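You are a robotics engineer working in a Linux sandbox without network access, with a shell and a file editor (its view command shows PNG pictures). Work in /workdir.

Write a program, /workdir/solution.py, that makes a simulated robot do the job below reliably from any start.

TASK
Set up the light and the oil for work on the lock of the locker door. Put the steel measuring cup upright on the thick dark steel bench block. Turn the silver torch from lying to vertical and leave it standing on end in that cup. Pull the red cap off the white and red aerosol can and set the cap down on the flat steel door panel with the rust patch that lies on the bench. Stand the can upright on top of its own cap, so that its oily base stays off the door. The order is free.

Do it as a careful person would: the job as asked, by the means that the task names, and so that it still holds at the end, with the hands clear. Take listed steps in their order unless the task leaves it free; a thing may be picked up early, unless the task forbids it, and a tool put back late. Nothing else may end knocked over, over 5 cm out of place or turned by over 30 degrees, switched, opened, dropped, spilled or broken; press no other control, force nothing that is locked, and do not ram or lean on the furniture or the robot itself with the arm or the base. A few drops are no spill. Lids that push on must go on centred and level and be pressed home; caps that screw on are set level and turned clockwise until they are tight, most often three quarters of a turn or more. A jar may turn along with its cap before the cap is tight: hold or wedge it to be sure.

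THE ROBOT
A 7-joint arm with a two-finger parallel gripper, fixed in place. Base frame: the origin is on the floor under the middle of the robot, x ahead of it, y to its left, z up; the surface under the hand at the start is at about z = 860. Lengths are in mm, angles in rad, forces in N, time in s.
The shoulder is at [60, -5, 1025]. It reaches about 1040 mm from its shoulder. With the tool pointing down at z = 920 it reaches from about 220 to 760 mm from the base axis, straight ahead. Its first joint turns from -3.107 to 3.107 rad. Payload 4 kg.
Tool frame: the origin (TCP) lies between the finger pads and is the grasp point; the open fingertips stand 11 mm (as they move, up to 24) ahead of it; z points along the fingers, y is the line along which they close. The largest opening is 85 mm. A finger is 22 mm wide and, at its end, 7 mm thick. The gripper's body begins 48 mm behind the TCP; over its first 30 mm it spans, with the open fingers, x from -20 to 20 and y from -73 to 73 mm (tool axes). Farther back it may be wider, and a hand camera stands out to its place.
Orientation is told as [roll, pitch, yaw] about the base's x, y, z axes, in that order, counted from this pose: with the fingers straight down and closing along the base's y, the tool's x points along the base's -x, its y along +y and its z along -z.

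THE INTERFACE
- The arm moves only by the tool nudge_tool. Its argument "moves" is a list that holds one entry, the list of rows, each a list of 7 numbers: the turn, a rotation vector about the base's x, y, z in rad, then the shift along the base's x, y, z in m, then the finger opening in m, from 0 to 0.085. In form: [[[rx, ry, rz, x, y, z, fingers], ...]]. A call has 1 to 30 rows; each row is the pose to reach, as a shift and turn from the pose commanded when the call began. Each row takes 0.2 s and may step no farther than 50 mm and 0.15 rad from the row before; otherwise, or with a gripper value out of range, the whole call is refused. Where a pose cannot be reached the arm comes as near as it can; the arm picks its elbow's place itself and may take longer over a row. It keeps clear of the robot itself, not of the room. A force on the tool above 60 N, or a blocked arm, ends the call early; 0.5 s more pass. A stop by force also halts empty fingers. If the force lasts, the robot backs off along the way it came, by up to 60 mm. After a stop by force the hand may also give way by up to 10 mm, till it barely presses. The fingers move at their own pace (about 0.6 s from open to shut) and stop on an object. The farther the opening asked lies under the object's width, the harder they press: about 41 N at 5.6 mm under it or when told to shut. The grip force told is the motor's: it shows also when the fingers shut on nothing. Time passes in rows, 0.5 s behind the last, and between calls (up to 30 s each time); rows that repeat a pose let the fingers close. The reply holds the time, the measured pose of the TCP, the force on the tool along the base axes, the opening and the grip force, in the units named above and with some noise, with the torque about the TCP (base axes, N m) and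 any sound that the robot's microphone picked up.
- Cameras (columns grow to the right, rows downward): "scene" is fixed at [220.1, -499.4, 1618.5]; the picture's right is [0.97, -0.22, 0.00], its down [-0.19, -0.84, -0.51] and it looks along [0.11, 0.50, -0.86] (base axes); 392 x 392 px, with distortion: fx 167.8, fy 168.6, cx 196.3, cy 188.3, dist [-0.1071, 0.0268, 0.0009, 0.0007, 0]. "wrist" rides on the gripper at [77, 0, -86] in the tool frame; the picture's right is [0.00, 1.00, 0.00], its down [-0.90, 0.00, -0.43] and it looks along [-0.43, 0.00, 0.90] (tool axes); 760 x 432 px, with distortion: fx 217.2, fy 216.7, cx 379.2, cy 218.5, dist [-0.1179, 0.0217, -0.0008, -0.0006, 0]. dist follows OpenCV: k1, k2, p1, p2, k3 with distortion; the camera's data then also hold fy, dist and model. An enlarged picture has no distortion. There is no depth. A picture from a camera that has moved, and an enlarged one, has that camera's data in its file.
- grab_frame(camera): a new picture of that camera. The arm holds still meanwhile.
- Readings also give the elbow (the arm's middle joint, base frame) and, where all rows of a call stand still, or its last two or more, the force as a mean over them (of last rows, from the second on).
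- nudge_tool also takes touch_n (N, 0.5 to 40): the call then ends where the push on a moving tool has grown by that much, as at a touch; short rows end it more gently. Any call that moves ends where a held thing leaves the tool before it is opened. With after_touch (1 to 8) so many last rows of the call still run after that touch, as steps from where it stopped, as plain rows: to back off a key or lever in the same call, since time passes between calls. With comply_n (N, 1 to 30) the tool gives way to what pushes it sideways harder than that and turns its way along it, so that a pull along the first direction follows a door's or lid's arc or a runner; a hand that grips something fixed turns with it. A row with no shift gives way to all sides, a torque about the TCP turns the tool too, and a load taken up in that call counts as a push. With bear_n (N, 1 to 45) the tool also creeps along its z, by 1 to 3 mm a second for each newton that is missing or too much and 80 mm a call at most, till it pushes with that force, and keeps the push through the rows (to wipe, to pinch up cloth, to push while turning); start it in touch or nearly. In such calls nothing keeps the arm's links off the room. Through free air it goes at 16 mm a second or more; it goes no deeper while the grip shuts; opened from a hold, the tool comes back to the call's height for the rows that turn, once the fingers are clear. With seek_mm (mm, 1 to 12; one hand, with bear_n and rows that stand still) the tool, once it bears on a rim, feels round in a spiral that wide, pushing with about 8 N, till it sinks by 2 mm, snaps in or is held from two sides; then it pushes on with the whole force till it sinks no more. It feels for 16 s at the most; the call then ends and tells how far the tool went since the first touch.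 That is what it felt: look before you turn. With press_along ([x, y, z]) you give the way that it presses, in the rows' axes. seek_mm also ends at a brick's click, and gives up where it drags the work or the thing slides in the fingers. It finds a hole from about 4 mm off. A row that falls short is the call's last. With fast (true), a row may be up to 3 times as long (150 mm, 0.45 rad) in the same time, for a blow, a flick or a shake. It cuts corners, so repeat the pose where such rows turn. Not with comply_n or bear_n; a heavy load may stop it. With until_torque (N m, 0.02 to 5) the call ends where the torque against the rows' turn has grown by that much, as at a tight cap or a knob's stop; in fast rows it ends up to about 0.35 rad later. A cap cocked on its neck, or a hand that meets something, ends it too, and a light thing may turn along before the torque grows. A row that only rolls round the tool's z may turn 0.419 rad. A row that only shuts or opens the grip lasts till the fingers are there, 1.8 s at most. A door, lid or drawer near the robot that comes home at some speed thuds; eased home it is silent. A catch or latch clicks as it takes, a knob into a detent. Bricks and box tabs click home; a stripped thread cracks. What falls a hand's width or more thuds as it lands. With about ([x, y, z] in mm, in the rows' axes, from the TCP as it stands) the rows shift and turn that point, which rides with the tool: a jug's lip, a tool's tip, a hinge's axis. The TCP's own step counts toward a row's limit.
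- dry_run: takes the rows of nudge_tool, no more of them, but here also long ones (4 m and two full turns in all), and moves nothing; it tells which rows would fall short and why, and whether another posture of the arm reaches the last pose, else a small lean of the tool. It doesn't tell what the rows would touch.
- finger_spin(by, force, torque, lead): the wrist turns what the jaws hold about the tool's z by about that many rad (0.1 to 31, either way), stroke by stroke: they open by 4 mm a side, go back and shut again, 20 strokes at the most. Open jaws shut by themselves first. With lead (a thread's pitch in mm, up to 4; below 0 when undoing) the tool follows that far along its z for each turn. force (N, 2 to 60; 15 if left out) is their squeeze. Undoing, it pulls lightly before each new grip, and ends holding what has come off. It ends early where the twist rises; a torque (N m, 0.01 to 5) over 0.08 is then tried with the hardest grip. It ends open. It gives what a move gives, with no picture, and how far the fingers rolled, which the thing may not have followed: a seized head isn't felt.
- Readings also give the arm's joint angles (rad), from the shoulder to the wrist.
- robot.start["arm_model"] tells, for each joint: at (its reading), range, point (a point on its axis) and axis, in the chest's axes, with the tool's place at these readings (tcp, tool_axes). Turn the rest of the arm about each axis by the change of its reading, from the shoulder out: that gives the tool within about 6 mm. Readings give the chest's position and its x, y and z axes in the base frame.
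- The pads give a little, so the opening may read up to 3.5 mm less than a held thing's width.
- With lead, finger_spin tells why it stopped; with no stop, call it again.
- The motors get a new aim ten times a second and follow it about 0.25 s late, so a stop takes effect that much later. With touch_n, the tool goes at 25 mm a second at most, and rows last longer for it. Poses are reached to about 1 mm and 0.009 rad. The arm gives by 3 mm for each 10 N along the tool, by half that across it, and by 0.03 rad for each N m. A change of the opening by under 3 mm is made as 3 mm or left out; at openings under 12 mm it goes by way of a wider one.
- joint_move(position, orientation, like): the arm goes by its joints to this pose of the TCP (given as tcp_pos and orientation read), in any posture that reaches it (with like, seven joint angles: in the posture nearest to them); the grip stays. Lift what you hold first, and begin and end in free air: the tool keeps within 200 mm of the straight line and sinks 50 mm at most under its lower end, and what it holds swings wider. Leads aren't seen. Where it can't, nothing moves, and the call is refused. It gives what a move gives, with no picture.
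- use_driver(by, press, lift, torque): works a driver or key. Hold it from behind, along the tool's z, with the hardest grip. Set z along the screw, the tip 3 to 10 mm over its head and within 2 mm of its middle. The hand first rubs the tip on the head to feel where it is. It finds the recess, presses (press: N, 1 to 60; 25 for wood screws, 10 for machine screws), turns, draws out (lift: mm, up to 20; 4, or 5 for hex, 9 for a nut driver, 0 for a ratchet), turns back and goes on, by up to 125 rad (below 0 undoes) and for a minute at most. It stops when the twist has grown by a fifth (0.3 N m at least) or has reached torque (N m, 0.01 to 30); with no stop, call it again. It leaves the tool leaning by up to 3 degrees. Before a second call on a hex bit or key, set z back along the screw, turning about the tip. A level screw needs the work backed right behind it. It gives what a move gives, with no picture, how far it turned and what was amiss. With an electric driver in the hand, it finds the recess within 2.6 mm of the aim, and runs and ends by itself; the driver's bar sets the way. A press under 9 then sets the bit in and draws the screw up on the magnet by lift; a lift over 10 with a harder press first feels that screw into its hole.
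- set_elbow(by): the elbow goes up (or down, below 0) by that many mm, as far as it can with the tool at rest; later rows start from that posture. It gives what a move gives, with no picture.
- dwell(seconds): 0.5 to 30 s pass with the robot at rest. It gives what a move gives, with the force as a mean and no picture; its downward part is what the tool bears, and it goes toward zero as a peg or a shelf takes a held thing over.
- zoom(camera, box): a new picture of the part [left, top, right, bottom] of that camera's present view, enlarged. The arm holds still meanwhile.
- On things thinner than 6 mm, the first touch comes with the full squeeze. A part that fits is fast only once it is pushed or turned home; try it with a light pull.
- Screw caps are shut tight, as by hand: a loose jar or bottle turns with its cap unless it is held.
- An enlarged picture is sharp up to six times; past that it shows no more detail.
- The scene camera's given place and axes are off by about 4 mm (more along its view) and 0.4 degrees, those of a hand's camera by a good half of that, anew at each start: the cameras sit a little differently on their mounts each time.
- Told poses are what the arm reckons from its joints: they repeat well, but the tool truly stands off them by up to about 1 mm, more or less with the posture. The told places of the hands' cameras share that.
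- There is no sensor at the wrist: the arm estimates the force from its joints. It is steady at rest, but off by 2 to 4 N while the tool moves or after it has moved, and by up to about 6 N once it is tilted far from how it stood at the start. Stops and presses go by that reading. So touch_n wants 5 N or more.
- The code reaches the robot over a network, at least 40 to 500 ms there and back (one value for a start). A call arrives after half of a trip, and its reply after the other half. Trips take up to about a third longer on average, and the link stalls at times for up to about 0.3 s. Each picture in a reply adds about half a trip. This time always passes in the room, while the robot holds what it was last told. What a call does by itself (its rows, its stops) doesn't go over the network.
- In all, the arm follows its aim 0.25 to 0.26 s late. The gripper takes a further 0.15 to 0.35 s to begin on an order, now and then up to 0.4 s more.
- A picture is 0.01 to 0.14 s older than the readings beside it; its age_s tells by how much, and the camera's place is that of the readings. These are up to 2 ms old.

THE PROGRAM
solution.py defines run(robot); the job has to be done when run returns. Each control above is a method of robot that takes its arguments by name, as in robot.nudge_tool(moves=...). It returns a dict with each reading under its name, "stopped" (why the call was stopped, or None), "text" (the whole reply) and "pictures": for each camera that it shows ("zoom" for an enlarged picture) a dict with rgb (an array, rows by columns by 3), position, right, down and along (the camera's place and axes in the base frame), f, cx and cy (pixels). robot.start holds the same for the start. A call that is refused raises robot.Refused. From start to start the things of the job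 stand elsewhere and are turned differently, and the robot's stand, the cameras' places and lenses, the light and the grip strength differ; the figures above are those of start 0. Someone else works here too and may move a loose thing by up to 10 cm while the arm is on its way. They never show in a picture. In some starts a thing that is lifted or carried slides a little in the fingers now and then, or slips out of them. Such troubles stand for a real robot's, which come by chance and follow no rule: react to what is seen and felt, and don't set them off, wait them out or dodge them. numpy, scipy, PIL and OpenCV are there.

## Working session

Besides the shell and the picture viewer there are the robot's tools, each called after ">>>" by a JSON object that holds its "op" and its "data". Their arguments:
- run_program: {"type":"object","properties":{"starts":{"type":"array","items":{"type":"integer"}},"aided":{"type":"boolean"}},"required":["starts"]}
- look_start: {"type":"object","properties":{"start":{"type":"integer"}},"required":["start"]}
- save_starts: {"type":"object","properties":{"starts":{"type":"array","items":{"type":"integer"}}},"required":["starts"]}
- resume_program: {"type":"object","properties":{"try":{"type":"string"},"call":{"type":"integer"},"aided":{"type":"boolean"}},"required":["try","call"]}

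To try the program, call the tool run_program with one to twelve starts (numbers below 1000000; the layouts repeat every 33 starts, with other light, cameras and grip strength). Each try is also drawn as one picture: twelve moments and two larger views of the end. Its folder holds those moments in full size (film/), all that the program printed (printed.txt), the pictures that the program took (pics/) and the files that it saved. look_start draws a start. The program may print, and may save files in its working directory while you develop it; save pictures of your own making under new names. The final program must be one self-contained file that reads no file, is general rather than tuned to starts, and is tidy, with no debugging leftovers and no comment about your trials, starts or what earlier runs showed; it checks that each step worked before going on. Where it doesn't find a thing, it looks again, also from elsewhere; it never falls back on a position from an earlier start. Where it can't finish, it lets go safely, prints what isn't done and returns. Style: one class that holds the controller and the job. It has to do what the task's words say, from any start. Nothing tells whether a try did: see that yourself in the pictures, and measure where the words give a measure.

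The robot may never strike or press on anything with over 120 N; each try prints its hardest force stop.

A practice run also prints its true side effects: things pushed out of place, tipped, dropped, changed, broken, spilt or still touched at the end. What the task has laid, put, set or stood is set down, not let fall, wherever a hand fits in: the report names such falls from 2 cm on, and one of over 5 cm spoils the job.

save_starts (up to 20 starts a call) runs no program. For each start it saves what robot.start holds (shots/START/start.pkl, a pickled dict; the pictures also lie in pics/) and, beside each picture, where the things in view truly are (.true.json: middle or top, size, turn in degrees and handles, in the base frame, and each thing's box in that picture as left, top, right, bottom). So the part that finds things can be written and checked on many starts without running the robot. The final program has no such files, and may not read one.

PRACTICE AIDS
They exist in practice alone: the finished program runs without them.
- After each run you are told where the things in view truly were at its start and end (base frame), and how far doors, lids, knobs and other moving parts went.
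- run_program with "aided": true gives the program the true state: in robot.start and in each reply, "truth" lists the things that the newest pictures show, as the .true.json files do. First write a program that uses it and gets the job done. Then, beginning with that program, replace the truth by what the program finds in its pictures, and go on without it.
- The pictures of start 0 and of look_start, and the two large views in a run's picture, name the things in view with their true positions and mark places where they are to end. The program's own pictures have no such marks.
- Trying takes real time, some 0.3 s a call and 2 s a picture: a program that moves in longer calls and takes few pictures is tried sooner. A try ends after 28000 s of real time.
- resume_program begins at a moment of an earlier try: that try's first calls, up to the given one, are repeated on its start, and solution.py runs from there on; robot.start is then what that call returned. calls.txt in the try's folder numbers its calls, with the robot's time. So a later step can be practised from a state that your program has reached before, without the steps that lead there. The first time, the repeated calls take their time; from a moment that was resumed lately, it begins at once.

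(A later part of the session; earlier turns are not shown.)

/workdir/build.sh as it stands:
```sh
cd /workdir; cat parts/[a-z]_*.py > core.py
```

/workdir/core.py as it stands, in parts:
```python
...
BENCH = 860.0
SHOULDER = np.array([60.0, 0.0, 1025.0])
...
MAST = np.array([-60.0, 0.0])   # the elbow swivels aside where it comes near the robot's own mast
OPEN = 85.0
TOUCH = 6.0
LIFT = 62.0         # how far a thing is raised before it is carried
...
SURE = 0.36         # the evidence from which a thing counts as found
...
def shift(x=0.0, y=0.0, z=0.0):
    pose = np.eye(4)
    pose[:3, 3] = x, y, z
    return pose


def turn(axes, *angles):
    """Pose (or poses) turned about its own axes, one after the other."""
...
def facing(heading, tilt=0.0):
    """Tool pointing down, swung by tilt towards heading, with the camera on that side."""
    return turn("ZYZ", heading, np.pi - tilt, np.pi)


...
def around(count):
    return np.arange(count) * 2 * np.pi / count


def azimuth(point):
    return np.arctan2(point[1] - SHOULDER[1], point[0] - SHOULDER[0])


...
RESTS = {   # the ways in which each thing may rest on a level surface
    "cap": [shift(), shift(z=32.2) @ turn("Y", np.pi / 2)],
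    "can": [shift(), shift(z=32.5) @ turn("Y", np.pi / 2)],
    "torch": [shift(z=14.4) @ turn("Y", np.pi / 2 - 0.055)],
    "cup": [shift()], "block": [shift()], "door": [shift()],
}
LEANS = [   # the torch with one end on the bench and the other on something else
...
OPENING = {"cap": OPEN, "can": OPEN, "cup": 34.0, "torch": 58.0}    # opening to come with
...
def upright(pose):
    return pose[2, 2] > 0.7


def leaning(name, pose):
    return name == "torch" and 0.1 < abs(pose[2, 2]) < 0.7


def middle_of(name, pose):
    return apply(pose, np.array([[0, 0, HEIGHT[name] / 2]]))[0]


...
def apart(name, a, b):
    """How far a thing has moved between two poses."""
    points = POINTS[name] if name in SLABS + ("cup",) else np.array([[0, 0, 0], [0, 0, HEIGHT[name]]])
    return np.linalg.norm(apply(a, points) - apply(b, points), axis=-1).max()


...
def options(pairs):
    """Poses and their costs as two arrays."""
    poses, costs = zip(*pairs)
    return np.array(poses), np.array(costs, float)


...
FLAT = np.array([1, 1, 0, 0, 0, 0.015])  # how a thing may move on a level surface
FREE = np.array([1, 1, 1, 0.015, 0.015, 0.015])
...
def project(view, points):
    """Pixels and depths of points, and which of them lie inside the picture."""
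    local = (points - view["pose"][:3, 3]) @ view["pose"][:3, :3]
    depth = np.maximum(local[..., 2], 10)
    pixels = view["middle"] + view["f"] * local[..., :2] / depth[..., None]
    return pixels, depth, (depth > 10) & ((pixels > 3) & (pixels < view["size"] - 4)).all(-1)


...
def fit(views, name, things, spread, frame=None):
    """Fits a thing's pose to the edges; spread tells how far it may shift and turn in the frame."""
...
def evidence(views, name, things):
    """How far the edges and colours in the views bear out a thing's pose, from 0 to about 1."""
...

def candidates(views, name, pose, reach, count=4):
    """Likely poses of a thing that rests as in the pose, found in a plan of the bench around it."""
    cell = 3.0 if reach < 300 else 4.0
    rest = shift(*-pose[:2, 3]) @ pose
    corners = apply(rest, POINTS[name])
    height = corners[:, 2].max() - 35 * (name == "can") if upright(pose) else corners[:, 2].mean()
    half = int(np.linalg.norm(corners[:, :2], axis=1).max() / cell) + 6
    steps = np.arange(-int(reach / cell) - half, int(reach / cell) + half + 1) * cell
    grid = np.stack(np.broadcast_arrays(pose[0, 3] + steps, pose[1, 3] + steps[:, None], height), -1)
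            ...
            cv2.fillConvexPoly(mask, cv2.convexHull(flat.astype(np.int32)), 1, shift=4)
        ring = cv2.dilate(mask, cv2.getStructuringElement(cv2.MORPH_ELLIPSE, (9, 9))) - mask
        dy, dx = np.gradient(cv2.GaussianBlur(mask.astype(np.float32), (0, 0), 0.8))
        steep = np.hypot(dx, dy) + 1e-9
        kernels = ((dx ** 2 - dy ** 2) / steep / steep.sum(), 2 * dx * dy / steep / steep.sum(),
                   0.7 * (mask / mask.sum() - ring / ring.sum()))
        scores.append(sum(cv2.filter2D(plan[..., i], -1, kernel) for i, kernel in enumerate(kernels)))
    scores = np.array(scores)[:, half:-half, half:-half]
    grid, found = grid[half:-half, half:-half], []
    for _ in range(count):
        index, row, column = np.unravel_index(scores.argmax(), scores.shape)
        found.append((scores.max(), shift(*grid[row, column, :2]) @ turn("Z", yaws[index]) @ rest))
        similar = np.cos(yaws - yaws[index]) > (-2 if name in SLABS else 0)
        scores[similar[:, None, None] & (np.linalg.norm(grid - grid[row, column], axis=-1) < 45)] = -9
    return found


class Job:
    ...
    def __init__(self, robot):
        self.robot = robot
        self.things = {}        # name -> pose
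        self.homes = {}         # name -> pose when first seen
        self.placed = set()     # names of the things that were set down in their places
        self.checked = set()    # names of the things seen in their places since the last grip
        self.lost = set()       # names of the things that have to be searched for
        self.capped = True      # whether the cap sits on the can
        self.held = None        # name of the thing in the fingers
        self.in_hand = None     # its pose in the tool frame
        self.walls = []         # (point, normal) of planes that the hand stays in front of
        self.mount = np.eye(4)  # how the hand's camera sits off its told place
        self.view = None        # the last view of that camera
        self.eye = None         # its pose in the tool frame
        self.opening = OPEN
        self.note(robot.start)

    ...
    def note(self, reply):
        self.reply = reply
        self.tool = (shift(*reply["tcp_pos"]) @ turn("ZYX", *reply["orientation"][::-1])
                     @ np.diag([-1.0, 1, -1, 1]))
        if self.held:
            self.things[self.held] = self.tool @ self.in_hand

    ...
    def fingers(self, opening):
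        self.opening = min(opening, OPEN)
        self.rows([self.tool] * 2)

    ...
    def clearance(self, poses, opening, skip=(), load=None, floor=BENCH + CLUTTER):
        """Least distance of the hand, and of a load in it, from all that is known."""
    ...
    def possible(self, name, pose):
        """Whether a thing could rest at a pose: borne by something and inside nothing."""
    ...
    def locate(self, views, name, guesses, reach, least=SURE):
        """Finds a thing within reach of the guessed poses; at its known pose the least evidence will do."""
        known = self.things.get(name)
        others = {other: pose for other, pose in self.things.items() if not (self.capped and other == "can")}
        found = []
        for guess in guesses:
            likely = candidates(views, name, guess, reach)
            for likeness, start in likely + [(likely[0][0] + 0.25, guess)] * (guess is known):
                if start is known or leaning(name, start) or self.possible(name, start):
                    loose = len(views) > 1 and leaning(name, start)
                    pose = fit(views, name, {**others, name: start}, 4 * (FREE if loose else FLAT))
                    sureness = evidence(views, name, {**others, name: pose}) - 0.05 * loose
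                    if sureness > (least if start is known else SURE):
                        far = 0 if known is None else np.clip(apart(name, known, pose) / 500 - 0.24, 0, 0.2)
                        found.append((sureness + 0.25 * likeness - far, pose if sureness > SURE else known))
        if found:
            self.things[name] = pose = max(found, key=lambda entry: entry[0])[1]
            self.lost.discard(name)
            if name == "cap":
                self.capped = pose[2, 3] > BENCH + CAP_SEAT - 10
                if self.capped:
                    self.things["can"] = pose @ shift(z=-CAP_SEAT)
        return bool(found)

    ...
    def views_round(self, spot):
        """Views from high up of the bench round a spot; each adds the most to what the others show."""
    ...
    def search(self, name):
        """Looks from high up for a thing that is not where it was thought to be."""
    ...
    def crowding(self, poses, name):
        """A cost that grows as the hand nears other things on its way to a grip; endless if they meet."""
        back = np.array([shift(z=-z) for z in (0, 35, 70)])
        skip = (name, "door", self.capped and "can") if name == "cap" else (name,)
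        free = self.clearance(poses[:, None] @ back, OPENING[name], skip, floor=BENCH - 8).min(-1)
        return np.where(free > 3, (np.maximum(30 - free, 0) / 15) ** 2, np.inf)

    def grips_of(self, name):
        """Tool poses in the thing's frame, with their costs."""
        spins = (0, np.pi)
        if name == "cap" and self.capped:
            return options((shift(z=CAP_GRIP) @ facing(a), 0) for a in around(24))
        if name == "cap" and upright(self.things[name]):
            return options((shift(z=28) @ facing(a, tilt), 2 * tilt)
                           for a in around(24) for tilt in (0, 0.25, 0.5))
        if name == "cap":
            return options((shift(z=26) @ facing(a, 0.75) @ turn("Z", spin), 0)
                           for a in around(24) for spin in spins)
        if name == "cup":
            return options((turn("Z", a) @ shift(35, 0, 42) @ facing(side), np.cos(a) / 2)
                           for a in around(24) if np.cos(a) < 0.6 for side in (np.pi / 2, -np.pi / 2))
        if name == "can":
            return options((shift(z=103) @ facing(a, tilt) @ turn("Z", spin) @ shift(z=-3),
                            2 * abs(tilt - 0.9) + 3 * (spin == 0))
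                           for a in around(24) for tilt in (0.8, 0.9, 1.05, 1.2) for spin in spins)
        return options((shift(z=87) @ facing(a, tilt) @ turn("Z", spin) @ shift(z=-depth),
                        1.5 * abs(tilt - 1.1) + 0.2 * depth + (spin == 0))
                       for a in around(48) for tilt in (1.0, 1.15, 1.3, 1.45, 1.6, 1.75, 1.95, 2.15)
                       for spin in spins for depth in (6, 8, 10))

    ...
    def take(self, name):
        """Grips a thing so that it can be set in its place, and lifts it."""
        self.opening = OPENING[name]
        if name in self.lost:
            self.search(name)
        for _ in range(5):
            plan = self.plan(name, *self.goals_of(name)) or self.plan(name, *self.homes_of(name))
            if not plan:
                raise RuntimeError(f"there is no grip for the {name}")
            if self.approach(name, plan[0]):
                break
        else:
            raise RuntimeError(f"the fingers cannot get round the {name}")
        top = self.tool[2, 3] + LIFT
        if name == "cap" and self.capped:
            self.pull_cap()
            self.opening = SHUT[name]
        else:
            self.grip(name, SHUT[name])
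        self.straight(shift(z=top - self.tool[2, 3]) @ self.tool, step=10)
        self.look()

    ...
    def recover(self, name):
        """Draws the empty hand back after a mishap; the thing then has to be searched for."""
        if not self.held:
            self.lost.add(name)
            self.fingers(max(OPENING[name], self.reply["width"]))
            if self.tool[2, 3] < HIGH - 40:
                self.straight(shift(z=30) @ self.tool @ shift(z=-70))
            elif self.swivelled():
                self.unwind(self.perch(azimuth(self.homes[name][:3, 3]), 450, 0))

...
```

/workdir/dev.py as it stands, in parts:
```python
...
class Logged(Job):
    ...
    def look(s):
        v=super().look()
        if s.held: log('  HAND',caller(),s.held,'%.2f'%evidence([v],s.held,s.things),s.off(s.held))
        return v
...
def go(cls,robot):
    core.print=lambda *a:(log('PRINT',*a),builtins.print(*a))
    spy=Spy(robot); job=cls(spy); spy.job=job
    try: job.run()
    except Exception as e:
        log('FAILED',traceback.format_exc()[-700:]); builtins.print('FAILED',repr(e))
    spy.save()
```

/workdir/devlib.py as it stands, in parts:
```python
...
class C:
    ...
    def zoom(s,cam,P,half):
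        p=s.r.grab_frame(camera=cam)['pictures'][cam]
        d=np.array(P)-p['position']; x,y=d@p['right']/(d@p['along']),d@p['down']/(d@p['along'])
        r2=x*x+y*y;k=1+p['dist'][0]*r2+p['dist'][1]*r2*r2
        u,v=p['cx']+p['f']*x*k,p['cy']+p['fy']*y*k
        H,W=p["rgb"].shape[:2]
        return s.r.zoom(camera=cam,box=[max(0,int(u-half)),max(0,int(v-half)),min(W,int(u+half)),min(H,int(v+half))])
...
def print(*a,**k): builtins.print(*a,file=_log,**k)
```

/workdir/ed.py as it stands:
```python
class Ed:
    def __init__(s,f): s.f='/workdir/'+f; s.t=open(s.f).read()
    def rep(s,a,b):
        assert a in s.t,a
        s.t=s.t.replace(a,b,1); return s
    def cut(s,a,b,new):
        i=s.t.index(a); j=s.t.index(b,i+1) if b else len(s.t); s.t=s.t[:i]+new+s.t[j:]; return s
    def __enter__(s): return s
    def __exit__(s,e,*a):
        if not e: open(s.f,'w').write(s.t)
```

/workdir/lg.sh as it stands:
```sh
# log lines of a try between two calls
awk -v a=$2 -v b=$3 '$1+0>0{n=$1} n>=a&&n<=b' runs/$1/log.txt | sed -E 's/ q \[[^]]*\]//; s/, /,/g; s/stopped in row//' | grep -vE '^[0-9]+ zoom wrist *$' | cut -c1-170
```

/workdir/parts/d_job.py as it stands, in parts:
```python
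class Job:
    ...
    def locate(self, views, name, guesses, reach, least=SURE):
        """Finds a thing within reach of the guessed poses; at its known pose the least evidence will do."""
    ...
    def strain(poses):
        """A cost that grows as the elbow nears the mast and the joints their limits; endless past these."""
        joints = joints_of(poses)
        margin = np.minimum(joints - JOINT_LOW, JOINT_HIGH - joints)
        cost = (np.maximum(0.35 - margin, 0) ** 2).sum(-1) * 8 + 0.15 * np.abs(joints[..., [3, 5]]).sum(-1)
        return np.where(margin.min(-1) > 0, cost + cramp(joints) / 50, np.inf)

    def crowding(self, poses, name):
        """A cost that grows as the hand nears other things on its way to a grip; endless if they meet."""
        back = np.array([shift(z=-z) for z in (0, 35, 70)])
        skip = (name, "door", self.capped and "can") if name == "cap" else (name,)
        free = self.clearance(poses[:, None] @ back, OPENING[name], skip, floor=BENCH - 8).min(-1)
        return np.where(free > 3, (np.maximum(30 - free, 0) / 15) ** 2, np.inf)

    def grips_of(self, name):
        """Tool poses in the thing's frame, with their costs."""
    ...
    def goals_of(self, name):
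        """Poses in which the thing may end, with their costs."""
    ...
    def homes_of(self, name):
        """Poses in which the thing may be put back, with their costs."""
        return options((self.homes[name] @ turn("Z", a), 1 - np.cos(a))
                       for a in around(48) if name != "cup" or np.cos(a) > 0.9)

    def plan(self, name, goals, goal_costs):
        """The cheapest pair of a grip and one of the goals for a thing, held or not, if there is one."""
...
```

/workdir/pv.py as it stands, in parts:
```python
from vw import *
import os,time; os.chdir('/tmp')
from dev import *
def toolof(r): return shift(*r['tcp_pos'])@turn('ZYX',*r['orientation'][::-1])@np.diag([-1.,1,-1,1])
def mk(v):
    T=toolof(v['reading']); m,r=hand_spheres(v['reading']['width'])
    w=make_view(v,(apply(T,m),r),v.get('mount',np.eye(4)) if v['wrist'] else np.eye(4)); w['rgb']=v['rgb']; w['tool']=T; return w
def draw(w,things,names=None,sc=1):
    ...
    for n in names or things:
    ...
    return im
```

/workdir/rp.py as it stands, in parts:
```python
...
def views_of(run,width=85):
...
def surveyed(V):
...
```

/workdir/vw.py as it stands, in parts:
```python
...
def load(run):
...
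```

View /tmp/e4.png

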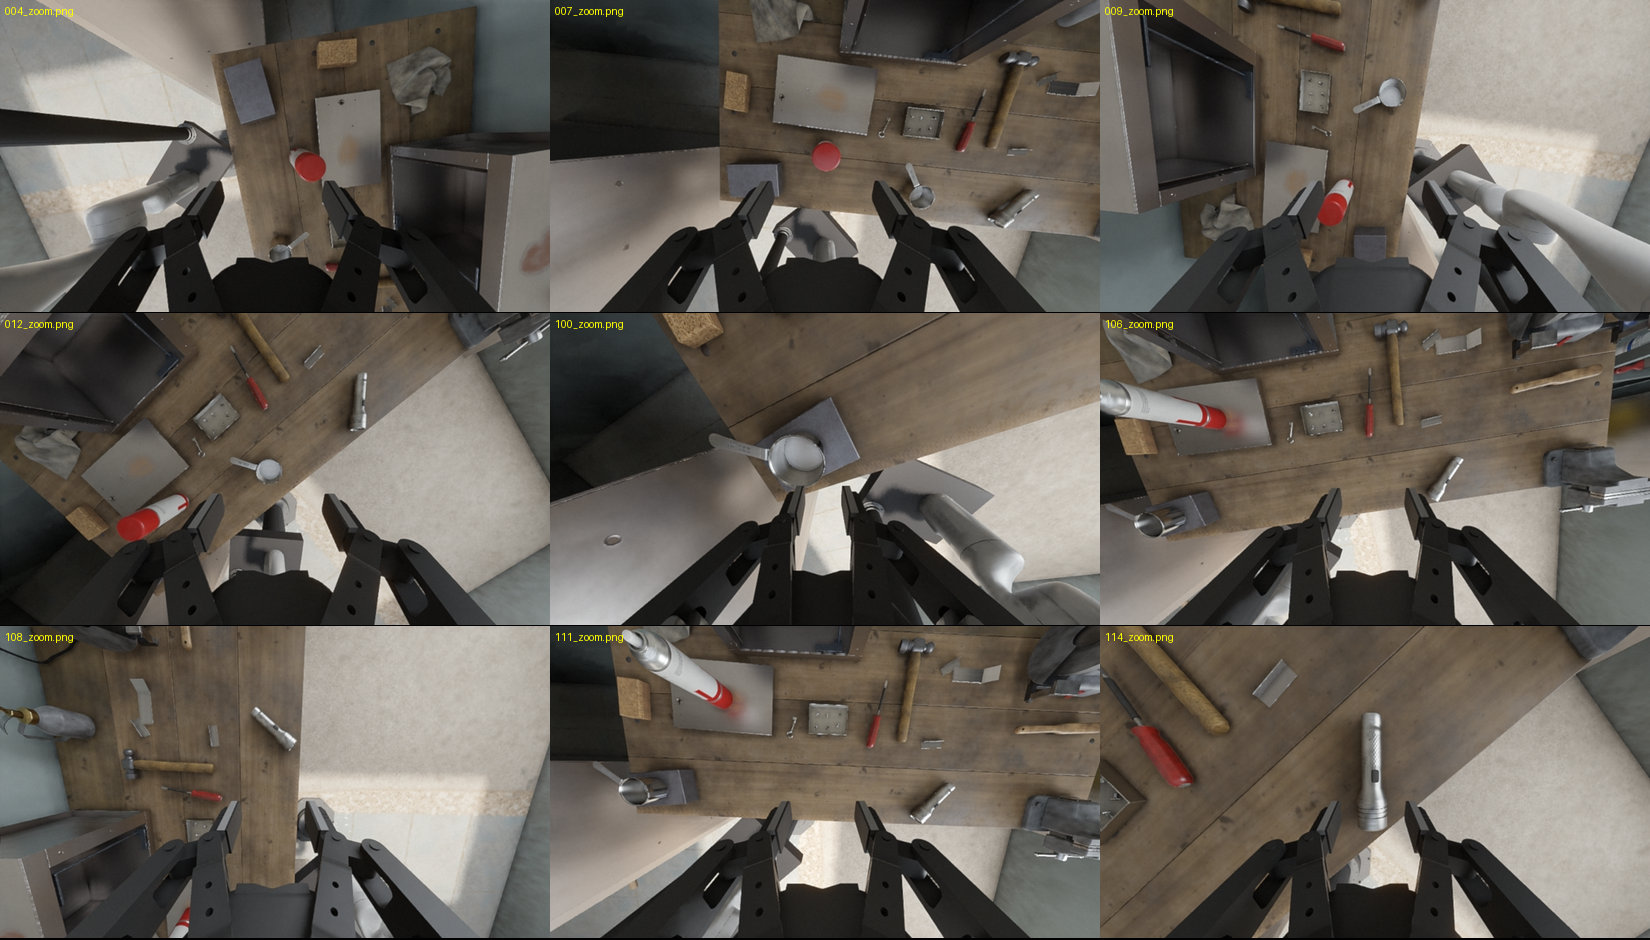

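```bash
cd /workdir && cat > rp2.py <<'EOF'
from rp import *
V=views_of('034_start1007'); job,views=surveyed(V)
t=job.things
t['cap']=t['door']@shift(z=20); t['can']=t['cap']@shift(z=46); job.capped=False
t['cup']=shift(*t['block'][:2,3],910)@turn('Z',azimuth(t['block'][:3,3]))
def rep(tag):
    grips,costs=job.grips_of('torch'); P=t['torch']@grips
    s=job.strain(P); c=job.crowding(P,'torch')
    p=job.plan('torch',*job.goals_of('torch')); h=job.plan('torch',*job.homes_of('torch'))
    print(tag,middle_of('torch',t['torch']).round(1),t['torch'][:3,:3].round(2).tolist(),'strain ok',np.isfinite(s).sum(),'crowd ok',np.isfinite(c).sum(),'both',np.isfinite(s+c).sum(),p is not None,h is not None)
rep('survey')
job.locate([V[k] for k in (106,108,111)],'torch',[shift(*t['torch'][:2,3],860)@RESTS['torch'][0]],350); rep('search')
T=t['torch'].copy()
for dx in (-20,-10,-5,0,5,10,20,40,60):
    t['torch']=shift(dx,0,0)@T; rep(dx)
EOF
python3 rp2.py
```

```text
survey [ 745.9 -205.9  878.9] [[-0.05, 0.07, -1.0], [-0.0, -1.0, -0.07], [-1.0, 0.0, 0.05]] strain ok 648 crowd ok 160 both 81 True True
search [ 744.4 -205.4  878.9] [[-0.05, 0.07, -1.0], [-0.0, -1.0, -0.07], [-1.0, 0.0, 0.05]] strain ok 652 crowd ok 160 both 81 True True
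-20 [ 724.4 -205.4  878.9] [[-0.05, 0.07, -1.0], [-0.0, -1.0, -0.07], [-1.0, 0.0, 0.05]] strain ok 717 crowd ok 160 both 91 True True
-10 [ 734.4 -205.4  878.9] [[-0.05, 0.07, -1.0], [-0.0, -1.0, -0.07], [-1.0, 0.0, 0.05]] strain ok 693 crowd ok 160 both 87 True True
-5 [ 739.4 -205.4  878.9] [[-0.05, 0.07, -1.0], [-0.0, -1.0, -0.07], [-1.0, 0.0, 0.05]] strain ok 658 crowd ok 160 both 81 True True
0 [ 744.4 -205.4  878.9] [[-0.05, 0.07, -1.0], [-0.0, -1.0, -0.07], [-1.0, 0.0, 0.05]] strain ok 652 crowd ok 160 both 81 True True
5 [ 749.4 -205.4  878.9] [[-0.05, 0.07, -1.0], [-0.0, -1.0, -0.07], [-1.0, 0.0, 0.05]] strain ok 620 crowd ok 160 both 79 True True
10 [ 754.4 -205.4  878.9] [[-0.05, 0.07, -1.0], [-0.0, -1.0, -0.07], [-1.0, 0.0, 0.05]] strain ok 618 crowd ok 160 both 73 True True
20 [ 764.4 -205.4  878.9] [[-0.05, 0.07, -1.0], [-0.0, -1.0, -0.07], [-1.0, 0.0, 0.05]] strain ok 594 crowd ok 160 both 73 True True
40 [ 784.4 -205.4  878.9] [[-0.05, 0.07, -1.0], [-0.0, -1.0, -0.07], [-1.0, 0.0, 0.05]] strain ok 502 crowd ok 160 both 57 True True
60 [ 804.4 -205.4  878.9] [[-0.05, 0.07, -1.0], [-0.0, -1.0, -0.07], [-1.0, 0.0, 0.05]] strain ok 432 crowd ok 160 both 49 True True
```

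```bash
cd /workdir && cat > rp3.py <<'EOF'
from rp import *
import core
REC=[]; ev=core.evidence
def rec(views,name,things):
    x=ev(views,name,things); REC.append((name,x,things[name])); return x
core.evidence=rec
V=views_of('034_start1007'); job,views=surveyed(V)
for n,x,p in REC:
    if n=='torch': print(round(x,2),middle_of(n,p).round(),p[:3,2].round(2))
for k in (2,4,7,9,12,100,106,108,111,114): print(k,V[k]['tool'][:3,3].round(),V[k]['tool'][:3,0].round(2))
middle = shift(*SHOULDER[:2]) @ turn("Z", azimuth(V[2]['tool'][:3, 3])) @ shift(350, 0, BENCH)
for l,p in candidates(views,'torch',middle@RESTS['torch'][0],850,8): print(round(l,2),middle_of('torch',p).round(),p[:3,2].round(2))
job.view=V[100]; job.eye=np.linalg.inv(V[100]['tool'])@V[100]['pose']; job.reply={'width':58}; job.opening=58
t=job.things
t['cap']=t['door']@shift(z=20); t['can']=t['cap']@shift(z=46); job.capped=False
t['cup']=shift(*t['block'][:2,3],910)@turn('Z',azimuth(t['block'][:3,3]))
job.travel=lambda p:print('   view',p[:3,3].round(),p[:3,0].round(2)); job.swivelled=lambda:False; job.look=lambda:None
for n,x,p in REC:
    if n=='torch':
        print(middle_of(n,p).round()); g=job.views_round(middle_of(n,p)); [next(g) for _ in range(3)]
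EOF
python3 rp3.py
```

```text
0.43 [1082.   33.  879.] [ 0.73 -0.68  0.05]
0.46 [ 746. -206.  879.] [-1.   -0.07  0.05]
2 [ 214.  309. 1238.] [-1. -0. -0.]
4 [ 279.  333. 1231.] [-0.56  0.78  0.29]
7 [ 353.  366. 1231.] [0.6  0.74 0.3 ]
9 [ 402.  209. 1231.] [ 0.76 -0.58  0.3 ]
12 [ 526.   44. 1231.] [0.95 0.09 0.3 ]
100 [ 134.  398. 1054.] [0.93 0.38 0.02]
106 [ 638.   20. 1231.] [0.77 0.57 0.29]
108 [ 632.  -94. 1231.] [ 0.69 -0.66  0.29]
111 [ 524.  110. 1232.] [0.64 0.71 0.3 ]
114 [ 701. -207.  979.] [0.93 0.07 0.35]
0.66 [1077.   35.  879.] [ 0.75 -0.66  0.05]
0.62 [386. 612. 879.] [0.75 0.66 0.05]
0.62 [482. 612. 879.] [-0.75  0.66  0.05]
0.6 [ 751. -206.  879.] [-0.98 -0.19  0.05]
0.6 [574. 511. 879.] [ 0.66 -0.75  0.05]
0.59 [482. 611. 879.] [ 0.66 -0.75  0.05]
0.58 [546. 391. 879.] [-0.75 -0.66  0.05]
0.55 [ 748. -211.  879.] [0.98 0.19 0.05]
[1082.   33.  879.]
   view [ 640.   18. 1230.] [0.77 0.56 0.3 ]
   view [ 632.  -97. 1230.] [ 0.69 -0.66  0.3 ]
   view [ 527.  110. 1230.] [0.64 0.71 0.3 ]
[ 746. -206.  879.]
   view [ 616. -167. 1230.] [0.91 0.29 0.3 ]
   view [ 571. -274. 1230.] [ 0.84 -0.45  0.3 ]
   view [ 538.  -44. 1230.] [0.83 0.47 0.3 ]
```

```bash
cd /workdir && nproc && cat > rp4.py <<'EOF'
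import os; os.environ['OMP_NUM_THREADS']=os.environ['OPENBLAS_NUM_THREADS']='1'
import rp,core,time,cv2; cv2.setNumThreads(1)
from rp import *
from multiprocessing import Pool
REC=[]; ev=core.evidence
def rec(views,name,things):
    x=ev(views,name,things); REC.append((name,x,things[name])); return x
core.evidence=rec
_g=glob.glob
rp.glob.glob=lambda p:sorted(_g(p))[:6]
def one(run):
    REC.clear(); t0=time.process_time()
    try: V=views_of(run); job,views=surveyed(V)
    except Exception as e: return run+' ERR %r'%e
    s=run+' %.0fs'%(time.process_time()-t0)
    for n in ('cup','torch'):
        if n not in job.things: s+=' %s NONE'%n; continue
        m=middle_of(n,job.things[n]); R=[(x,middle_of(n,p)) for k,x,p in REC if k==n]
        own=max(x for x,q in R if np.linalg.norm(q-m)<30); o=max([(x,q) for x,q in R if np.linalg.norm(q-m)>40],key=lambda e:e[0],default=(0,m))
        s+=' | %s r%d %.2f rival r%d %.2f'%(n,np.hypot(*(m-SHOULDER)[:2]),own,np.hypot(*(o[1]-SHOULDER)[:2]),o[0])
    return s
if __name__=='__main__':
    runs=[d[5:] for d in sorted(_g('runs/0*_start*')) if int(d[5:8])>=int(sys.argv[1]) and os.path.exists(d+'/pics/000_wrist.png')]
    with Pool(os.cpu_count()) as P:
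        for s in P.imap(one,runs): print(s,flush=True)
EOF
timeout 570 python3 rp4.py 24
```

```text
2
034_start1003 9s | cup r554 0.69 rival r554 0.00 | torch r632 0.54 rival r1015 0.36
034_start1004 9s | cup r545 0.61 rival r688 0.16 | torch r755 0.56 rival r755 0.00
034_start1005 9s | cup r365 0.63 rival r365 0.00 | torch r686 0.59 rival r686 0.00
034_start1006 9s | cup r454 0.49 rival r671 0.19 | torch r644 0.67 rival r975 0.36
034_start1007 9s | cup r451 0.72 rival r451 0.00 | torch r716 0.46 rival r1022 0.43
034_start1009 9s | cup r322 0.51 rival r322 0.00 | torch r637 0.46 rival r942 0.31
034_start1010 9s | cup r375 0.43 rival r583 0.24 | torch r555 0.71 rival r555 0.00
034_start1012 10s | cup r510 0.76 rival r644 0.23 | torch r616 0.61 rival r937 0.31
034_start1015 9s | cup r416 0.63 rival r416 0.00 | torch r745 0.58 rival r1053 0.38
034_start1017 9s | cup r401 0.69 rival r612 0.22 | torch r583 0.58 rival r982 0.43
034_start1020 9s | cup r501 0.65 rival r1023 0.20 | torch r665 0.64 rival r1246 0.29
034_start1025 9s | cup r470 0.74 rival r470 0.00 | torch r756 0.44 rival r756 0.00
```

```bash
cd /workdir && cp -r parts parts_034 && python3 - <<'EOF'
from ed import Ed
import glob
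def where(s):
    return [f for f in sorted(glob.glob('parts/*.py')) if s in open(f).read()][0]
def rep(a,b):
    with Ed(where(a)) as e: e.rep(a,b)
rep('''OPEN = 85.0
''','''REACH = 900.0       # how far from the shoulder a thing on the bench can be taken
OPEN = 85.0
''')
rep('''    "cup": [shift()], "block": [shift()], "door": [shift()],
''','''    "cup": [shift()] + [shift(z=35) @ turn("YZ", np.pi / 2 - 0.083, roll) for roll in (-1.32, 1.32)],
    "block": [shift()], "door": [shift()],
''')
rep('''def candidates(views, name, pose, reach, count=4):''','''def candidates(views, name, pose, reach, count=12):''')
rep('''    grid, found = grid[half:-half, half:-half], []
''','''    grid, found = grid[half:-half, half:-half], []
    scores[:, np.linalg.norm(grid[..., :2] - SHOULDER[:2], axis=-1) > REACH] = -9
''')
rep('''            likely = candidates(views, name, guess, reach)
            for likeness, start in likely + [(likely[0][0] + 0.25, guess)] * (guess is known):
                if start is known or leaning(name, start) or self.possible(name, start):
                    loose = len(views) > 1 and leaning(name, start)
                    pose = fit(views, name, {**others, name: start}, 4 * (FREE if loose else FLAT))
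                    sureness = evidence(views, name, {**others, name: pose}) - 0.05 * loose
                    if sureness > (least if start is known else SURE):
                        far = 0 if known is None else np.clip(apart(name, known, pose) / 500 - 0.24, 0, 0.2)
                        found.append((sureness + 0.25 * likeness - far, pose if sureness > SURE else known))
''','''            likely = candidates(views, name, guess, reach)
            starts = [entry for entry in likely if leaning(name, guess) or self.possible(name, entry[1])][:4]
            for likeness, start in starts + [(likely[0][0] + 0.25, guess)] * (guess is known):
                loose = len(views) > 1 and leaning(name, start)
                pose = fit(views, name, {**others, name: start}, 4 * (FREE if loose else FLAT))
                sureness = evidence(views, name, {**others, name: pose}) - 0.05 * loose
                if sureness > (least if start is known else SURE):
                    far = 0 if known is None else np.clip(apart(name, known, pose) / 500 - 0.24, 0, 0.2)
                    found.append((sureness + 0.25 * likeness - far, pose if sureness > SURE else known))
''')
rep('''        self.opening = OPEN
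        self.note(robot.start)''','''        self.opening = OPEN     # opening that the fingers are told
        self.gape = OPEN        # opening with which the thing in work is taken and let go
        self.note(robot.start)''')
rep('''self.clearance(poses[:, None] @ back, OPENING[name], skip''','''self.clearance(poses[:, None] @ back, self.gape, skip''')
rep('''        if name == "cup":
            return options((turn("Z", a) @ shift(35, 0, 42) @ facing(side), np.cos(a) / 2)
                           for a in around(24) if np.cos(a) < 0.6 for side in (np.pi / 2, -np.pi / 2))
''','''        if name == "cup" and upright(self.things[name]):
            return options((turn("Z", a) @ shift(35, 0, 42) @ facing(side), np.cos(a) / 2)
                           for a in around(24) if np.cos(a) < 0.6 for side in (np.pi / 2, -np.pi / 2))
        if name == "cup":
            return options((shift(z=27) @ facing(a, tilt) @ turn("Z", spin), 0)
                           for a in around(24) if np.cos(a) > 0.2
                           for tilt in (0.7, 0.85, 1.0, 1.15, 1.3) for spin in spins)
''')
rep('''        self.opening = OPENING[name]
        if name in self.lost:
            self.search(name)
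        for _ in range(5):
''','''        if name in self.lost:
            self.search(name)
        for _ in range(5):
            tipped = name == "cup" and not upright(self.things[name])
            self.opening = self.gape = OPEN if tipped else OPENING[name]
''')
rep('''        self.things[name] = pose
        self.fingers(OPENING[name])''','''        self.things[name] = pose
        self.fingers(self.gape)''')
rep('''self.fingers(max(OPENING[name], self.reply["width"]))''','''self.fingers(max(self.gape, self.reply["width"]))''')
EOF
sh build.sh; diff core_034.py core.py | head -120; awk 'length>110' core.py
cat > rp5.py <<'EOF'
from rp import *
import core,time
REC=[]; ev=core.evidence
def rec(views,name,things):
    x=ev(views,name,things); REC.append((name,x,things[name])); return x
core.evidence=rec
V=views_of('034_start1009',34); job,views=surveyed(V); t=job.things
t['cap']=shift(392,576,880); t['can']=t['cap']@shift(z=46); job.capped=False
below=shift(300,380,BENCH); G=[below@shift(z=h)@r for h in (0,50,20) for r in RESTS['cup']]
REC.clear(); t0=time.time()
print(job.locate([V[k] for k in (164,166,170)],'cup',G,350),time.time()-t0)
for n,x,p in sorted(REC,key=lambda e:-e[1])[:6]: print(round(x,2),(p@[43.5,0,26,1])[:3].round(1),p[:3,2].round(2),p[:3,0].round(2))
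job.gape=OPEN; p=job.plan('cup',*job.goals_of('cup')); print(p and ((t['cup']@p[0]).round(2),(p[1]@p[0]).round(2)))
from pv import draw
ims=[]
for k in (164,166,170,172,174,177,191,197):
    w=V[k]; im=draw(w,t,['cup'],3); u,v=project(w,middle_of('cup',t['cup'])[None])[0][0]*3
    ims.append(cv2.getRectSubPix(im,(400,400),(u,v)))
cv2.imwrite('/tmp/e5.png',np.vstack([np.hstack(ims[:4]),np.hstack(ims[4:])]))
EOF
python3 rp5.py
```

```text
15a16
> REACH = 900.0       # how far from the shoulder a thing on the bench can be taken
152c153,154
<     "cup": [shift()], "block": [shift()], "door": [shift()],
---
>     "cup": [shift()] + [shift(z=35) @ turn("YZ", np.pi / 2 - 0.083, roll) for roll in (-1.32, 1.32)],
>     "block": [shift()], "door": [shift()],
476c478
< def candidates(views, name, pose, reach, count=4):
---
> def candidates(views, name, pose, reach, count=12):
510a513
>     scores[:, np.linalg.norm(grid[..., :2] - SHOULDER[:2], axis=-1) > REACH] = -9
536c539,540
<         self.opening = OPEN
---
>         self.opening = OPEN     # opening that the fingers are told
>         self.gape = OPEN        # opening with which the thing in work is taken and let go
704,711c708,715
<             for likeness, start in likely + [(likely[0][0] + 0.25, guess)] * (guess is known):
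<                 if start is known or leaning(name, start) or self.possible(name, start):
<                     loose = len(views) > 1 and leaning(name, start)
<                     pose = fit(views, name, {**others, name: start}, 4 * (FREE if loose else FLAT))
<                     sureness = evidence(views, name, {**others, name: pose}) - 0.05 * loose
<                     if sureness > (least if start is known else SURE):
<                         far = 0 if known is None else np.clip(apart(name, known, pose) / 500 - 0.24, 0, 0.2)
<                         found.append((sureness + 0.25 * likeness - far, pose if sureness > SURE else known))
---
>             starts = [entry for entry in likely if leaning(name, guess) or self.possible(name, entry[1])][:4]
>             for likeness, start in starts + [(likely[0][0] + 0.25, guess)] * (guess is known):
>                 loose = len(views) > 1 and leaning(name, start)
>                 pose = fit(views, name, {**others, name: start}, 4 * (FREE if loose else FLAT))
>                 sureness = evidence(views, name, {**others, name: pose}) - 0.05 * loose
>                 if sureness > (least if start is known else SURE):
>                     far = 0 if known is None else np.clip(apart(name, known, pose) / 500 - 0.24, 0, 0.2)
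>                     found.append((sureness + 0.25 * likeness - far, pose if sureness > SURE else known))
860c864
<         free = self.clearance(poses[:, None] @ back, OPENING[name], skip, floor=BENCH - 8).min(-1)
---
>         free = self.clearance(poses[:, None] @ back, self.gape, skip, floor=BENCH - 8).min(-1)
874c878
<         if name == "cup":
---
>         if name == "cup" and upright(self.things[name]):
876a881,884
>         if name == "cup":
>             return options((shift(z=27) @ facing(a, tilt) @ turn("Z", spin), 0)
>                            for a in around(24) if np.cos(a) > 0.2
>                            for tilt in (0.7, 0.85, 1.0, 1.15, 1.3) for spin in spins)
959d966
<         self.opening = OPENING[name]
962a970,971
>             tipped = name == "cup" and not upright(self.things[name])
>             self.opening = self.gape = OPEN if tipped else OPENING[name]
1063c1072
<         self.fingers(OPENING[name])
---
>         self.fingers(self.gape)
1106c1115
<             self.fingers(max(OPENING[name], self.reply["width"]))
---
>             self.fingers(max(self.gape, self.reply["width"]))
True 7.534079313278198
0.52 [286.  420.6 886.4] [0.37 0.93 0.08] [-0.89  0.38 -0.25]
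0.44 [364.5 389.9 886.4] [0.36 0.93 0.08] [ 0.91 -0.33 -0.25]
0.27 [ 31.5 730.2 886.4] [ 0.7  -0.71  0.08] [ 0.71  0.66 -0.25]
0.26 [597.9 298.3 886.4] [0.71 0.7  0.08] [ 0.69 -0.68 -0.25]
0.26 [563.7 666.5 886. ] [0. 0. 1.] [0.53 0.85 0.  ]
0.24 [282.9 442.  886.4] [-0.7  -0.7   0.08] [-0.7   0.67 -0.25]
(array([[ 2.9000e-01,  9.0000e-01, -3.1000e-01,  3.2524e+02],
       [ 9.4000e-01, -3.3000e-01, -8.0000e-02,  4.0516e+02],
       [-1.8000e-01, -2.7000e-01, -9.5000e-01,  8.9724e+02],
       [ 0.0000e+00,  0.0000e+00,  0.0000e+00,  1.0000e+00]]), array([[-2.6000e-01,  1.6000e-01, -9.5000e-01,  1.2265e+02],
       [ 4.0000e-02,  9.9000e-01,  1.5000e-01,  3.8442e+02],
       [ 9.6000e-01,  0.0000e+00, -2.7000e-01,  9.3700e+02],
       [ 0.0000e+00,  0.0000e+00,  0.0000e+00,  1.0000e+00]]))
```

View /tmp/e5.png

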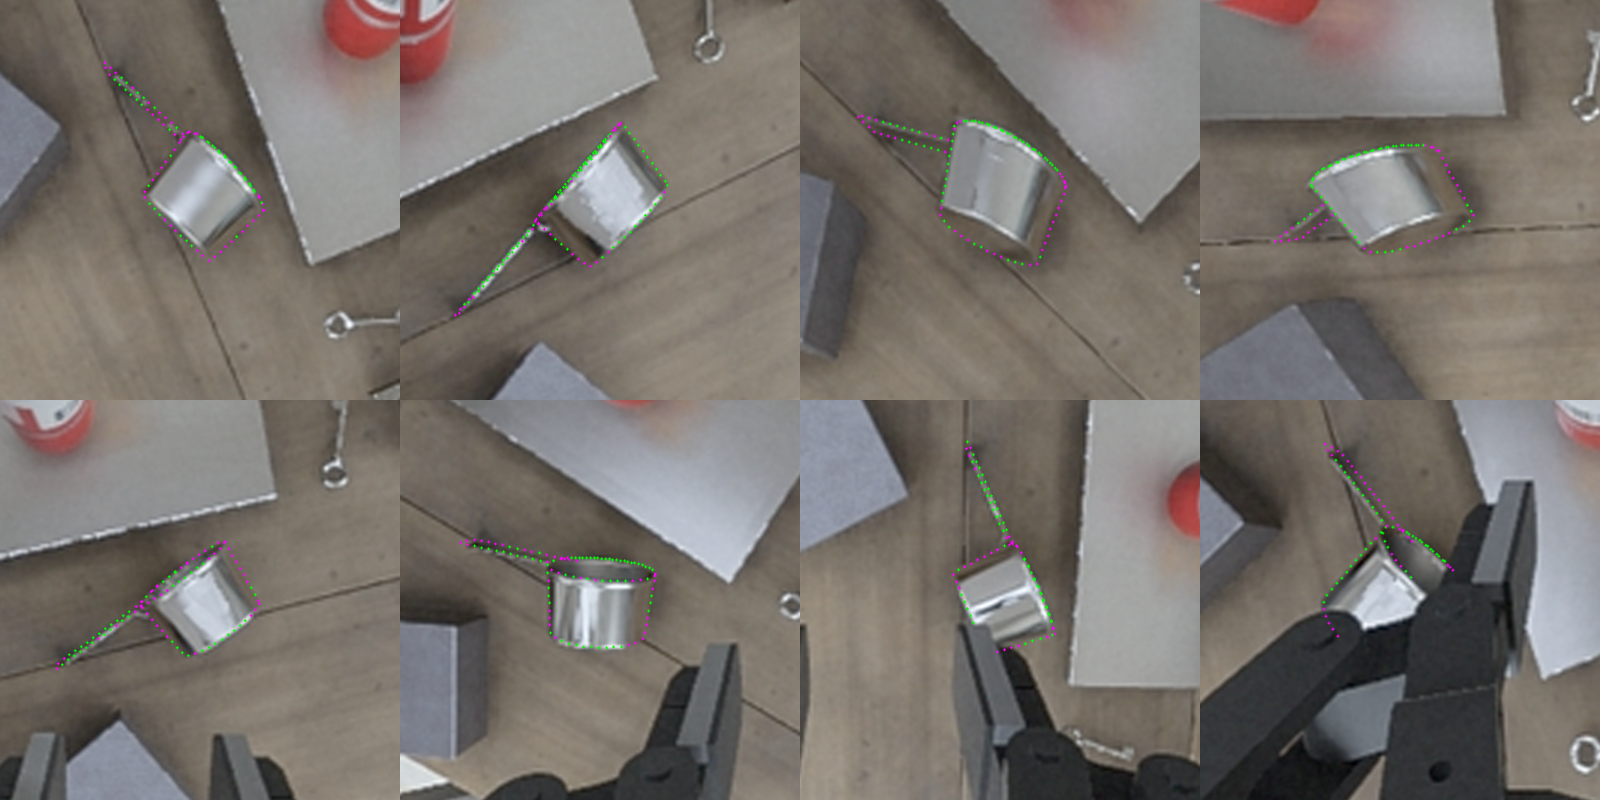

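```bash
cd /workdir && python3 - <<'EOF'
from rp import *
import pickle
V=views_of('034_start1009',85); job,views=surveyed(V); t=job.things
homes=dict(t)
t['cap']=shift(392,576,880); t['can']=t['cap']@shift(z=46); t['cup']=shift(300,380,BENCH)
pickle.dump((t,homes,job.mount,job.walls),open('st1009.pkl','wb'))
EOF
cat > solution.py <<'EOF'
import sys; sys.path.insert(0,'/workdir')
from dev import *
class R(Logged):
    def survey(s):
        s.things,h,s.mount,s.walls=pickle.load(open('/workdir/st1009.pkl','rb')); s.placed={'cap','can'}; s.capped=False
        s.h=h; s.gape=s.opening=34; s.look(); s.lost.add('cup')
    def take(s,n):
        s.homes=s.h; super().take(n)
    def picture(s,camera): return s.robot.zoom(camera=camera, box=[0,0,760,432])['pictures']['zoom']
def run(robot): go(R,robot)
EOF
```

```text
(no output)
```

>>> {"op": "resume_program", "data": {"try": "034_start1009", "call": 133, "aided": true}}

```text
start 1009: the program ran to its end; ended at 340 s after 62 calls; force stops 0; side effects: none; picture: runs/035_start1009/film.png
truly, at the start (base frame, mm): measuring cup middle [393.0, 121.0, 886.0], turned 61.0 degrees; steel bench block middle [125.0, 385.0, 885.0], turned 161.0 degrees; torch middle [677.0, -163.0, 882.0], turned -10.0 degrees; penetrating oil can middle [360.0, 317.0, 941.0], turned -151.0 degrees; locker box door panel middle [395.0, 574.0, 870.0], turned -47.0 degrees; lid middle [360.0, 317.0, 1013.0], turned -151.0 degrees; spare locker key middle [491.0, 371.0, 862.0], turned 25.0 degrees
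truly, at the end (base frame, mm): measuring cup middle [107.0, 349.0, 936.0], turned -113.0 degrees; steel bench block middle [125.0, 385.0, 885.0], turned 161.0 degrees; torch middle [127.0, 386.0, 997.0], turned 166.0 degrees; penetrating oil can middle [392.0, 576.0, 1006.0], turned -129.0 degrees; locker box door panel middle [395.0, 574.0, 870.0], turned -47.0 degrees; lid middle [392.0, 576.0, 903.0], turned -116.0 degrees; locker box door stop middle [548.0, 630.0, 985.0], turned to 40.0 degrees (shut -45.0, open 60.0); left fixing tab middle [638.0, 667.0, 1125.0], turned to 50.0 degrees (shut 0.0, open 60.0); spare locker key middle [491.0, 371.0, 862.0], turned 25.0 degrees; locker box hinge middle [734.0, 445.0, 985.0], turned to 0.0 degrees (shut 0.0, open 95.0); screw tray middle [590.0, 308.0, 869.0], turned -45.0 degrees; right fixing tab middle [801.0, 504.0, 1125.0], turned to 50.0 degrees (shut 0.0, open 60.0); steel locker box middle [734.0, 596.0, 987.0], turned -45.0 degrees
truly, parts that move: locker box door stop turns from -45 (shut) to 60 (open) degrees: 40 at the start, 40 to 40 on the way, 40 at the end; left fixing tab turns from 0 (shut) to 60 (open) degrees: 50 at the start, 50 to 50 on the way, 50 at the end; locker box hinge turns from 0 (shut) to 95 (open) degrees: 0 at the start, 0 to 0 on the way, 0 at the end; right fixing tab turns from 0 (shut) to 60 (open) degrees: 50 at the start, 50 to 50 on the way, 50 at the end; left bench drawer slides from 0 (shut) to 320 (open) mm: 0 at the start, 0 to 0 on the way, 0 at the end; middle bench drawer slides from 0 (shut) to 320 (open) mm: 0 at the start, 0 to 0 on the way, 0 at the end; locker box door lock barrel turns from 0 (shut) to 360 (open) degrees: 0 at the start, 0 to 0 on the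 way, 0 at the end; vice jaw slides from 0 (shut) to 80 (open) mm: 0 at the start, 0 to 0 on the way, 0 at the end
```

```bash
cd /workdir && cp core_034.py solution.py; sh lg.sh 035_start1009 0 70
```

```text
2 t225 earch views_round travel [330,282,1229.9] F [-1,2,-1] w 34.0 0  
3 t229 earch views_round unwind [330,282,1230.3] F [1,2,-2] w 34.0 0  
5 t234 earch views_round travel [134,454,1229.9] F [0,1,0] w 34.0 0  
7 t237 earch views_round travel [465,173,1230.2] F [0,3,1] w 34.0 0  
  SEE take.take.search cup 0.49 m0.09 err [-3.7,2.5,10.2] 178 WRONG 
9 t248 ake take approach travel [332,423,995.0] F [0,0,0] w 85.2 0  
  SEE take.take.approach cup 0.53 m0.27 err [-4.0,0.9,10.2] -177 WRONG 
11 t250 e take approach straight [328,414,950.9] F [1,-1,2] w 85.2 0  
  SEE take.take.approach cup 0.47 m0.13 err [-3.7,0.1,10.2] -176 WRONG 
13 t252 e take approach straight [326,411,941.4] F [0,-1,2] w 85.2 0  
14 t254 e take approach straight [325,403,897.6] F [-1,0,3] w 85.2 0  
  SEE take.take.approach cup 0.28 m0.10 err [-3.7,0.1,10.2] -176 WRONG 
16 t256 e take approach straight [325,403,897.7] F [-2,0,3] w 85.2 0  
17 t258 take take grip fingers [325,403,897.9] F [-2,0,5] w 75.6 37  
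18 t260 take take straight [325,403,959.7] F [0,-1,-2] w 75.6 37  | cup in hand [  4. -40.  10.] y157 t86
19 zoom wrist | cup in hand [  4. -40.  10.] y157 t86
  HAND take.take cup 0.28 err [-3.6,0.3,10.2] -176 WRONG
20 t267 t carry go_to_see travel [226,244,1064.7] F [0,1,-4] w 75.6 36  | cup in hand [  3. -41.   9.] y-114 t5
21 t269 t carry go_to_see travel [221,237,991.6] F [-3,1,-1] w 75.6 37  | cup in hand [  3. -42.   9.] y-113 t1
22 t270 t carry go_to_see travel [221,237,991.8] F [-2,0,-1] w 75.6 37  | cup in hand [  3. -41.  10.] y-113 t2
23 zoom wrist | cup in hand [  3. -41.   9.] y-113 t2
  HAND put.carry.go_to_see cup 0.32 err [-0.0,-2.3,0.3] -149 WRONG
  SEE put.carry block 0.76 m0.29 err [-0.3,0.8,0.0] 0 
24 t274 put travel [123,387,965.1] F [0,0,0] w 74.4 33  | cup in hand [  7. -41.   9.] y-115 t3 SLID [ 4. -0. -0.]
25 zoom wrist | cup in hand [  7. -41.   9.] y-115 t3
  HAND put cup 0.34 err [-0.7,-3.0,0.9] -148 WRONG
26 t275 put straight [127,388,961.3] F [-2,1,-1] w 74.4 33  | cup in hand [  7. -41.   9.] y-117 t2
27 t276 put straight [126,387,946.8] F [-1,2,1] w 74.4 32  | cup in hand [  6. -41.   9.] y-116 t2
28 zoom wrist | cup in hand [  6. -41.   9.] y-116 t2
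  HAND put cup 0.39 err [0.8,-2.6,2.5] -152 WRONG
29 t278 put straight [124,386,942.8] F [-1,1,2] w 74.4 33  | cup in hand [  6. -41.   8.] y-113 t1
30 t280 put straight [125,387,930.9] F [0,3,0] w 74.4 33  10: the force | cup in hand [  7. -41.   9.] y-113 t0
31 zoom wrist | cup in hand [  7. -41.   9.] y-113 t0
  HAND put cup 0.39 err [1.2,-2.9,1.5] -150 WRONG
32 t282 put release fingers [125,387,931.0] F [-1,2,0] w 85.2 0  
33 t285 put release straight [220,369,954.8] F [-3,2,-1] w 85.2 0  
  SEE put.check cup 0.38 m0.00 err [1.0,-3.0,0.0] -150 WRONG 
  SEE put.check block 0.81 m0.12 err [0.2,-0.4,0.0] -0 
35 t293 ake take approach travel [688,-165,1022.6] F [0,1,0] w 58.4 0  
36 t294 ake take approach travel [687,-164,985.0] F [1,0,0] w 58.4 0  
  SEE take.take.approach torch 0.68 m0.25 err [0.2,1.2,-0.0] 2 
38 t296 e take approach straight [685,-163,940.4] F [-1,0,1] w 58.4 0  
  SEE take.take.approach torch 0.69 m0.32 err [0.3,0.7,-0.0] 2 
40 t298 e take approach straight [684,-164,930.4] F [-1,1,0] w 58.4 0  
41 t301 e take approach straight [681,-162,884.3] F [0,-1,3] w 58.4 0  
  SEE take.take.approach torch 0.65 m0.21 err [0.2,0.6,-0.0] 0 
43 t303 e take approach straight [681,-163,885.0] F [0,0,2] w 58.4 0  
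44 t305 take take grip fingers [681,-163,885.5] F [-1,0,1] w 29.6 36  
45 t307 take take straight [682,-163,947.1] F [-1,0,-2] w 29.6 36  | torch in hand [-5. -0.  3.] y-10 t0
46 zoom wrist | torch in hand [-5. -0.  4.] y-10 t0
  HAND take.take torch 0.51 err [0.8,0.1,1.1] 0
47 t314 t carry go_to_see travel [520,397,1111.7] F [2,1,0] w 29.6 36  | torch in hand [-5. -0.  5.] y86 t53
48 t318 t carry go_to_see travel [288,543,1070.4] F [0,2,-1] w 29.6 36  | torch in hand [-5. -0.  5.] y168 t81
49 zoom wrist | torch in hand [-5. -0.  5.] y168 t81
  HAND put.carry.go_to_see torch 0.38 err [1.6,-0.9,1.4] 2
  SEE put.carry cup 0.39 m0.11 err [1.0,-3.0,0.0] -150 WRONG 
50 t322 put travel [130,386,1069.0] F [-2,1,-1] w 29.6 36  | torch in hand [-5. -1.  5.] y163 t86
51 zoom wrist | torch in hand [-6. -1.  5.] y163 t86
  HAND put torch 0.25 err [1.6,-1.3,1.8] 1
52 t323 put straight [131,388,1067.9] F [-3,0,-2] w 29.6 36  | torch in hand [-6. -0.  5.] y163 t86
53 t325 put straight [131,386,1037.2] F [-3,2,0] w 29.6 36  | torch in hand [-6. -1.  5.] y158 t86
54 zoom wrist | torch in hand [-6. -1.  5.] y158 t86
  HAND put torch 0.28 err [1.9,-1.9,1.0] 1
55 t326 put straight [131,387,1033.6] F [-2,1,-1] w 29.6 36  | torch in hand [-5. -1.  5.] y165 t86
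56 t330 put straight [130,386,1003.5] F [-1,2,0] w 29.6 36  18: the force | torch in hand [-6. -0.  5.] y166 t86
57 zoom wrist | torch in hand [-6. -0.  5.] y166 t86
  HAND put torch 0.29 err [2.4,-1.9,1.7] 1
58 t332 put release fingers [130,386,1003.5] F [-1,2,0] w 58.4 0  
59 t335 put release straight [229,370,1015.4] F [-3,2,-2] w 58.4 0  
  SEE put.check torch 0.33 m0.33 err [1.8,-0.8,1.7] 0 
  SEE put.check cup 0.35 m0.07 err [1.0,-3.0,0.0] -150 WRONG 
61 t339 o_round go_to_see travel [438,463,1151.3] F [1,2,0] w 58.4 0  
  SEE inspect.check can 0.52 m0.52 err [-3.1,0.4,0.0] 0 
  SEE inspect.check cap 0.32 m0.32 err [0.0,0.0,0.0] 0 
```

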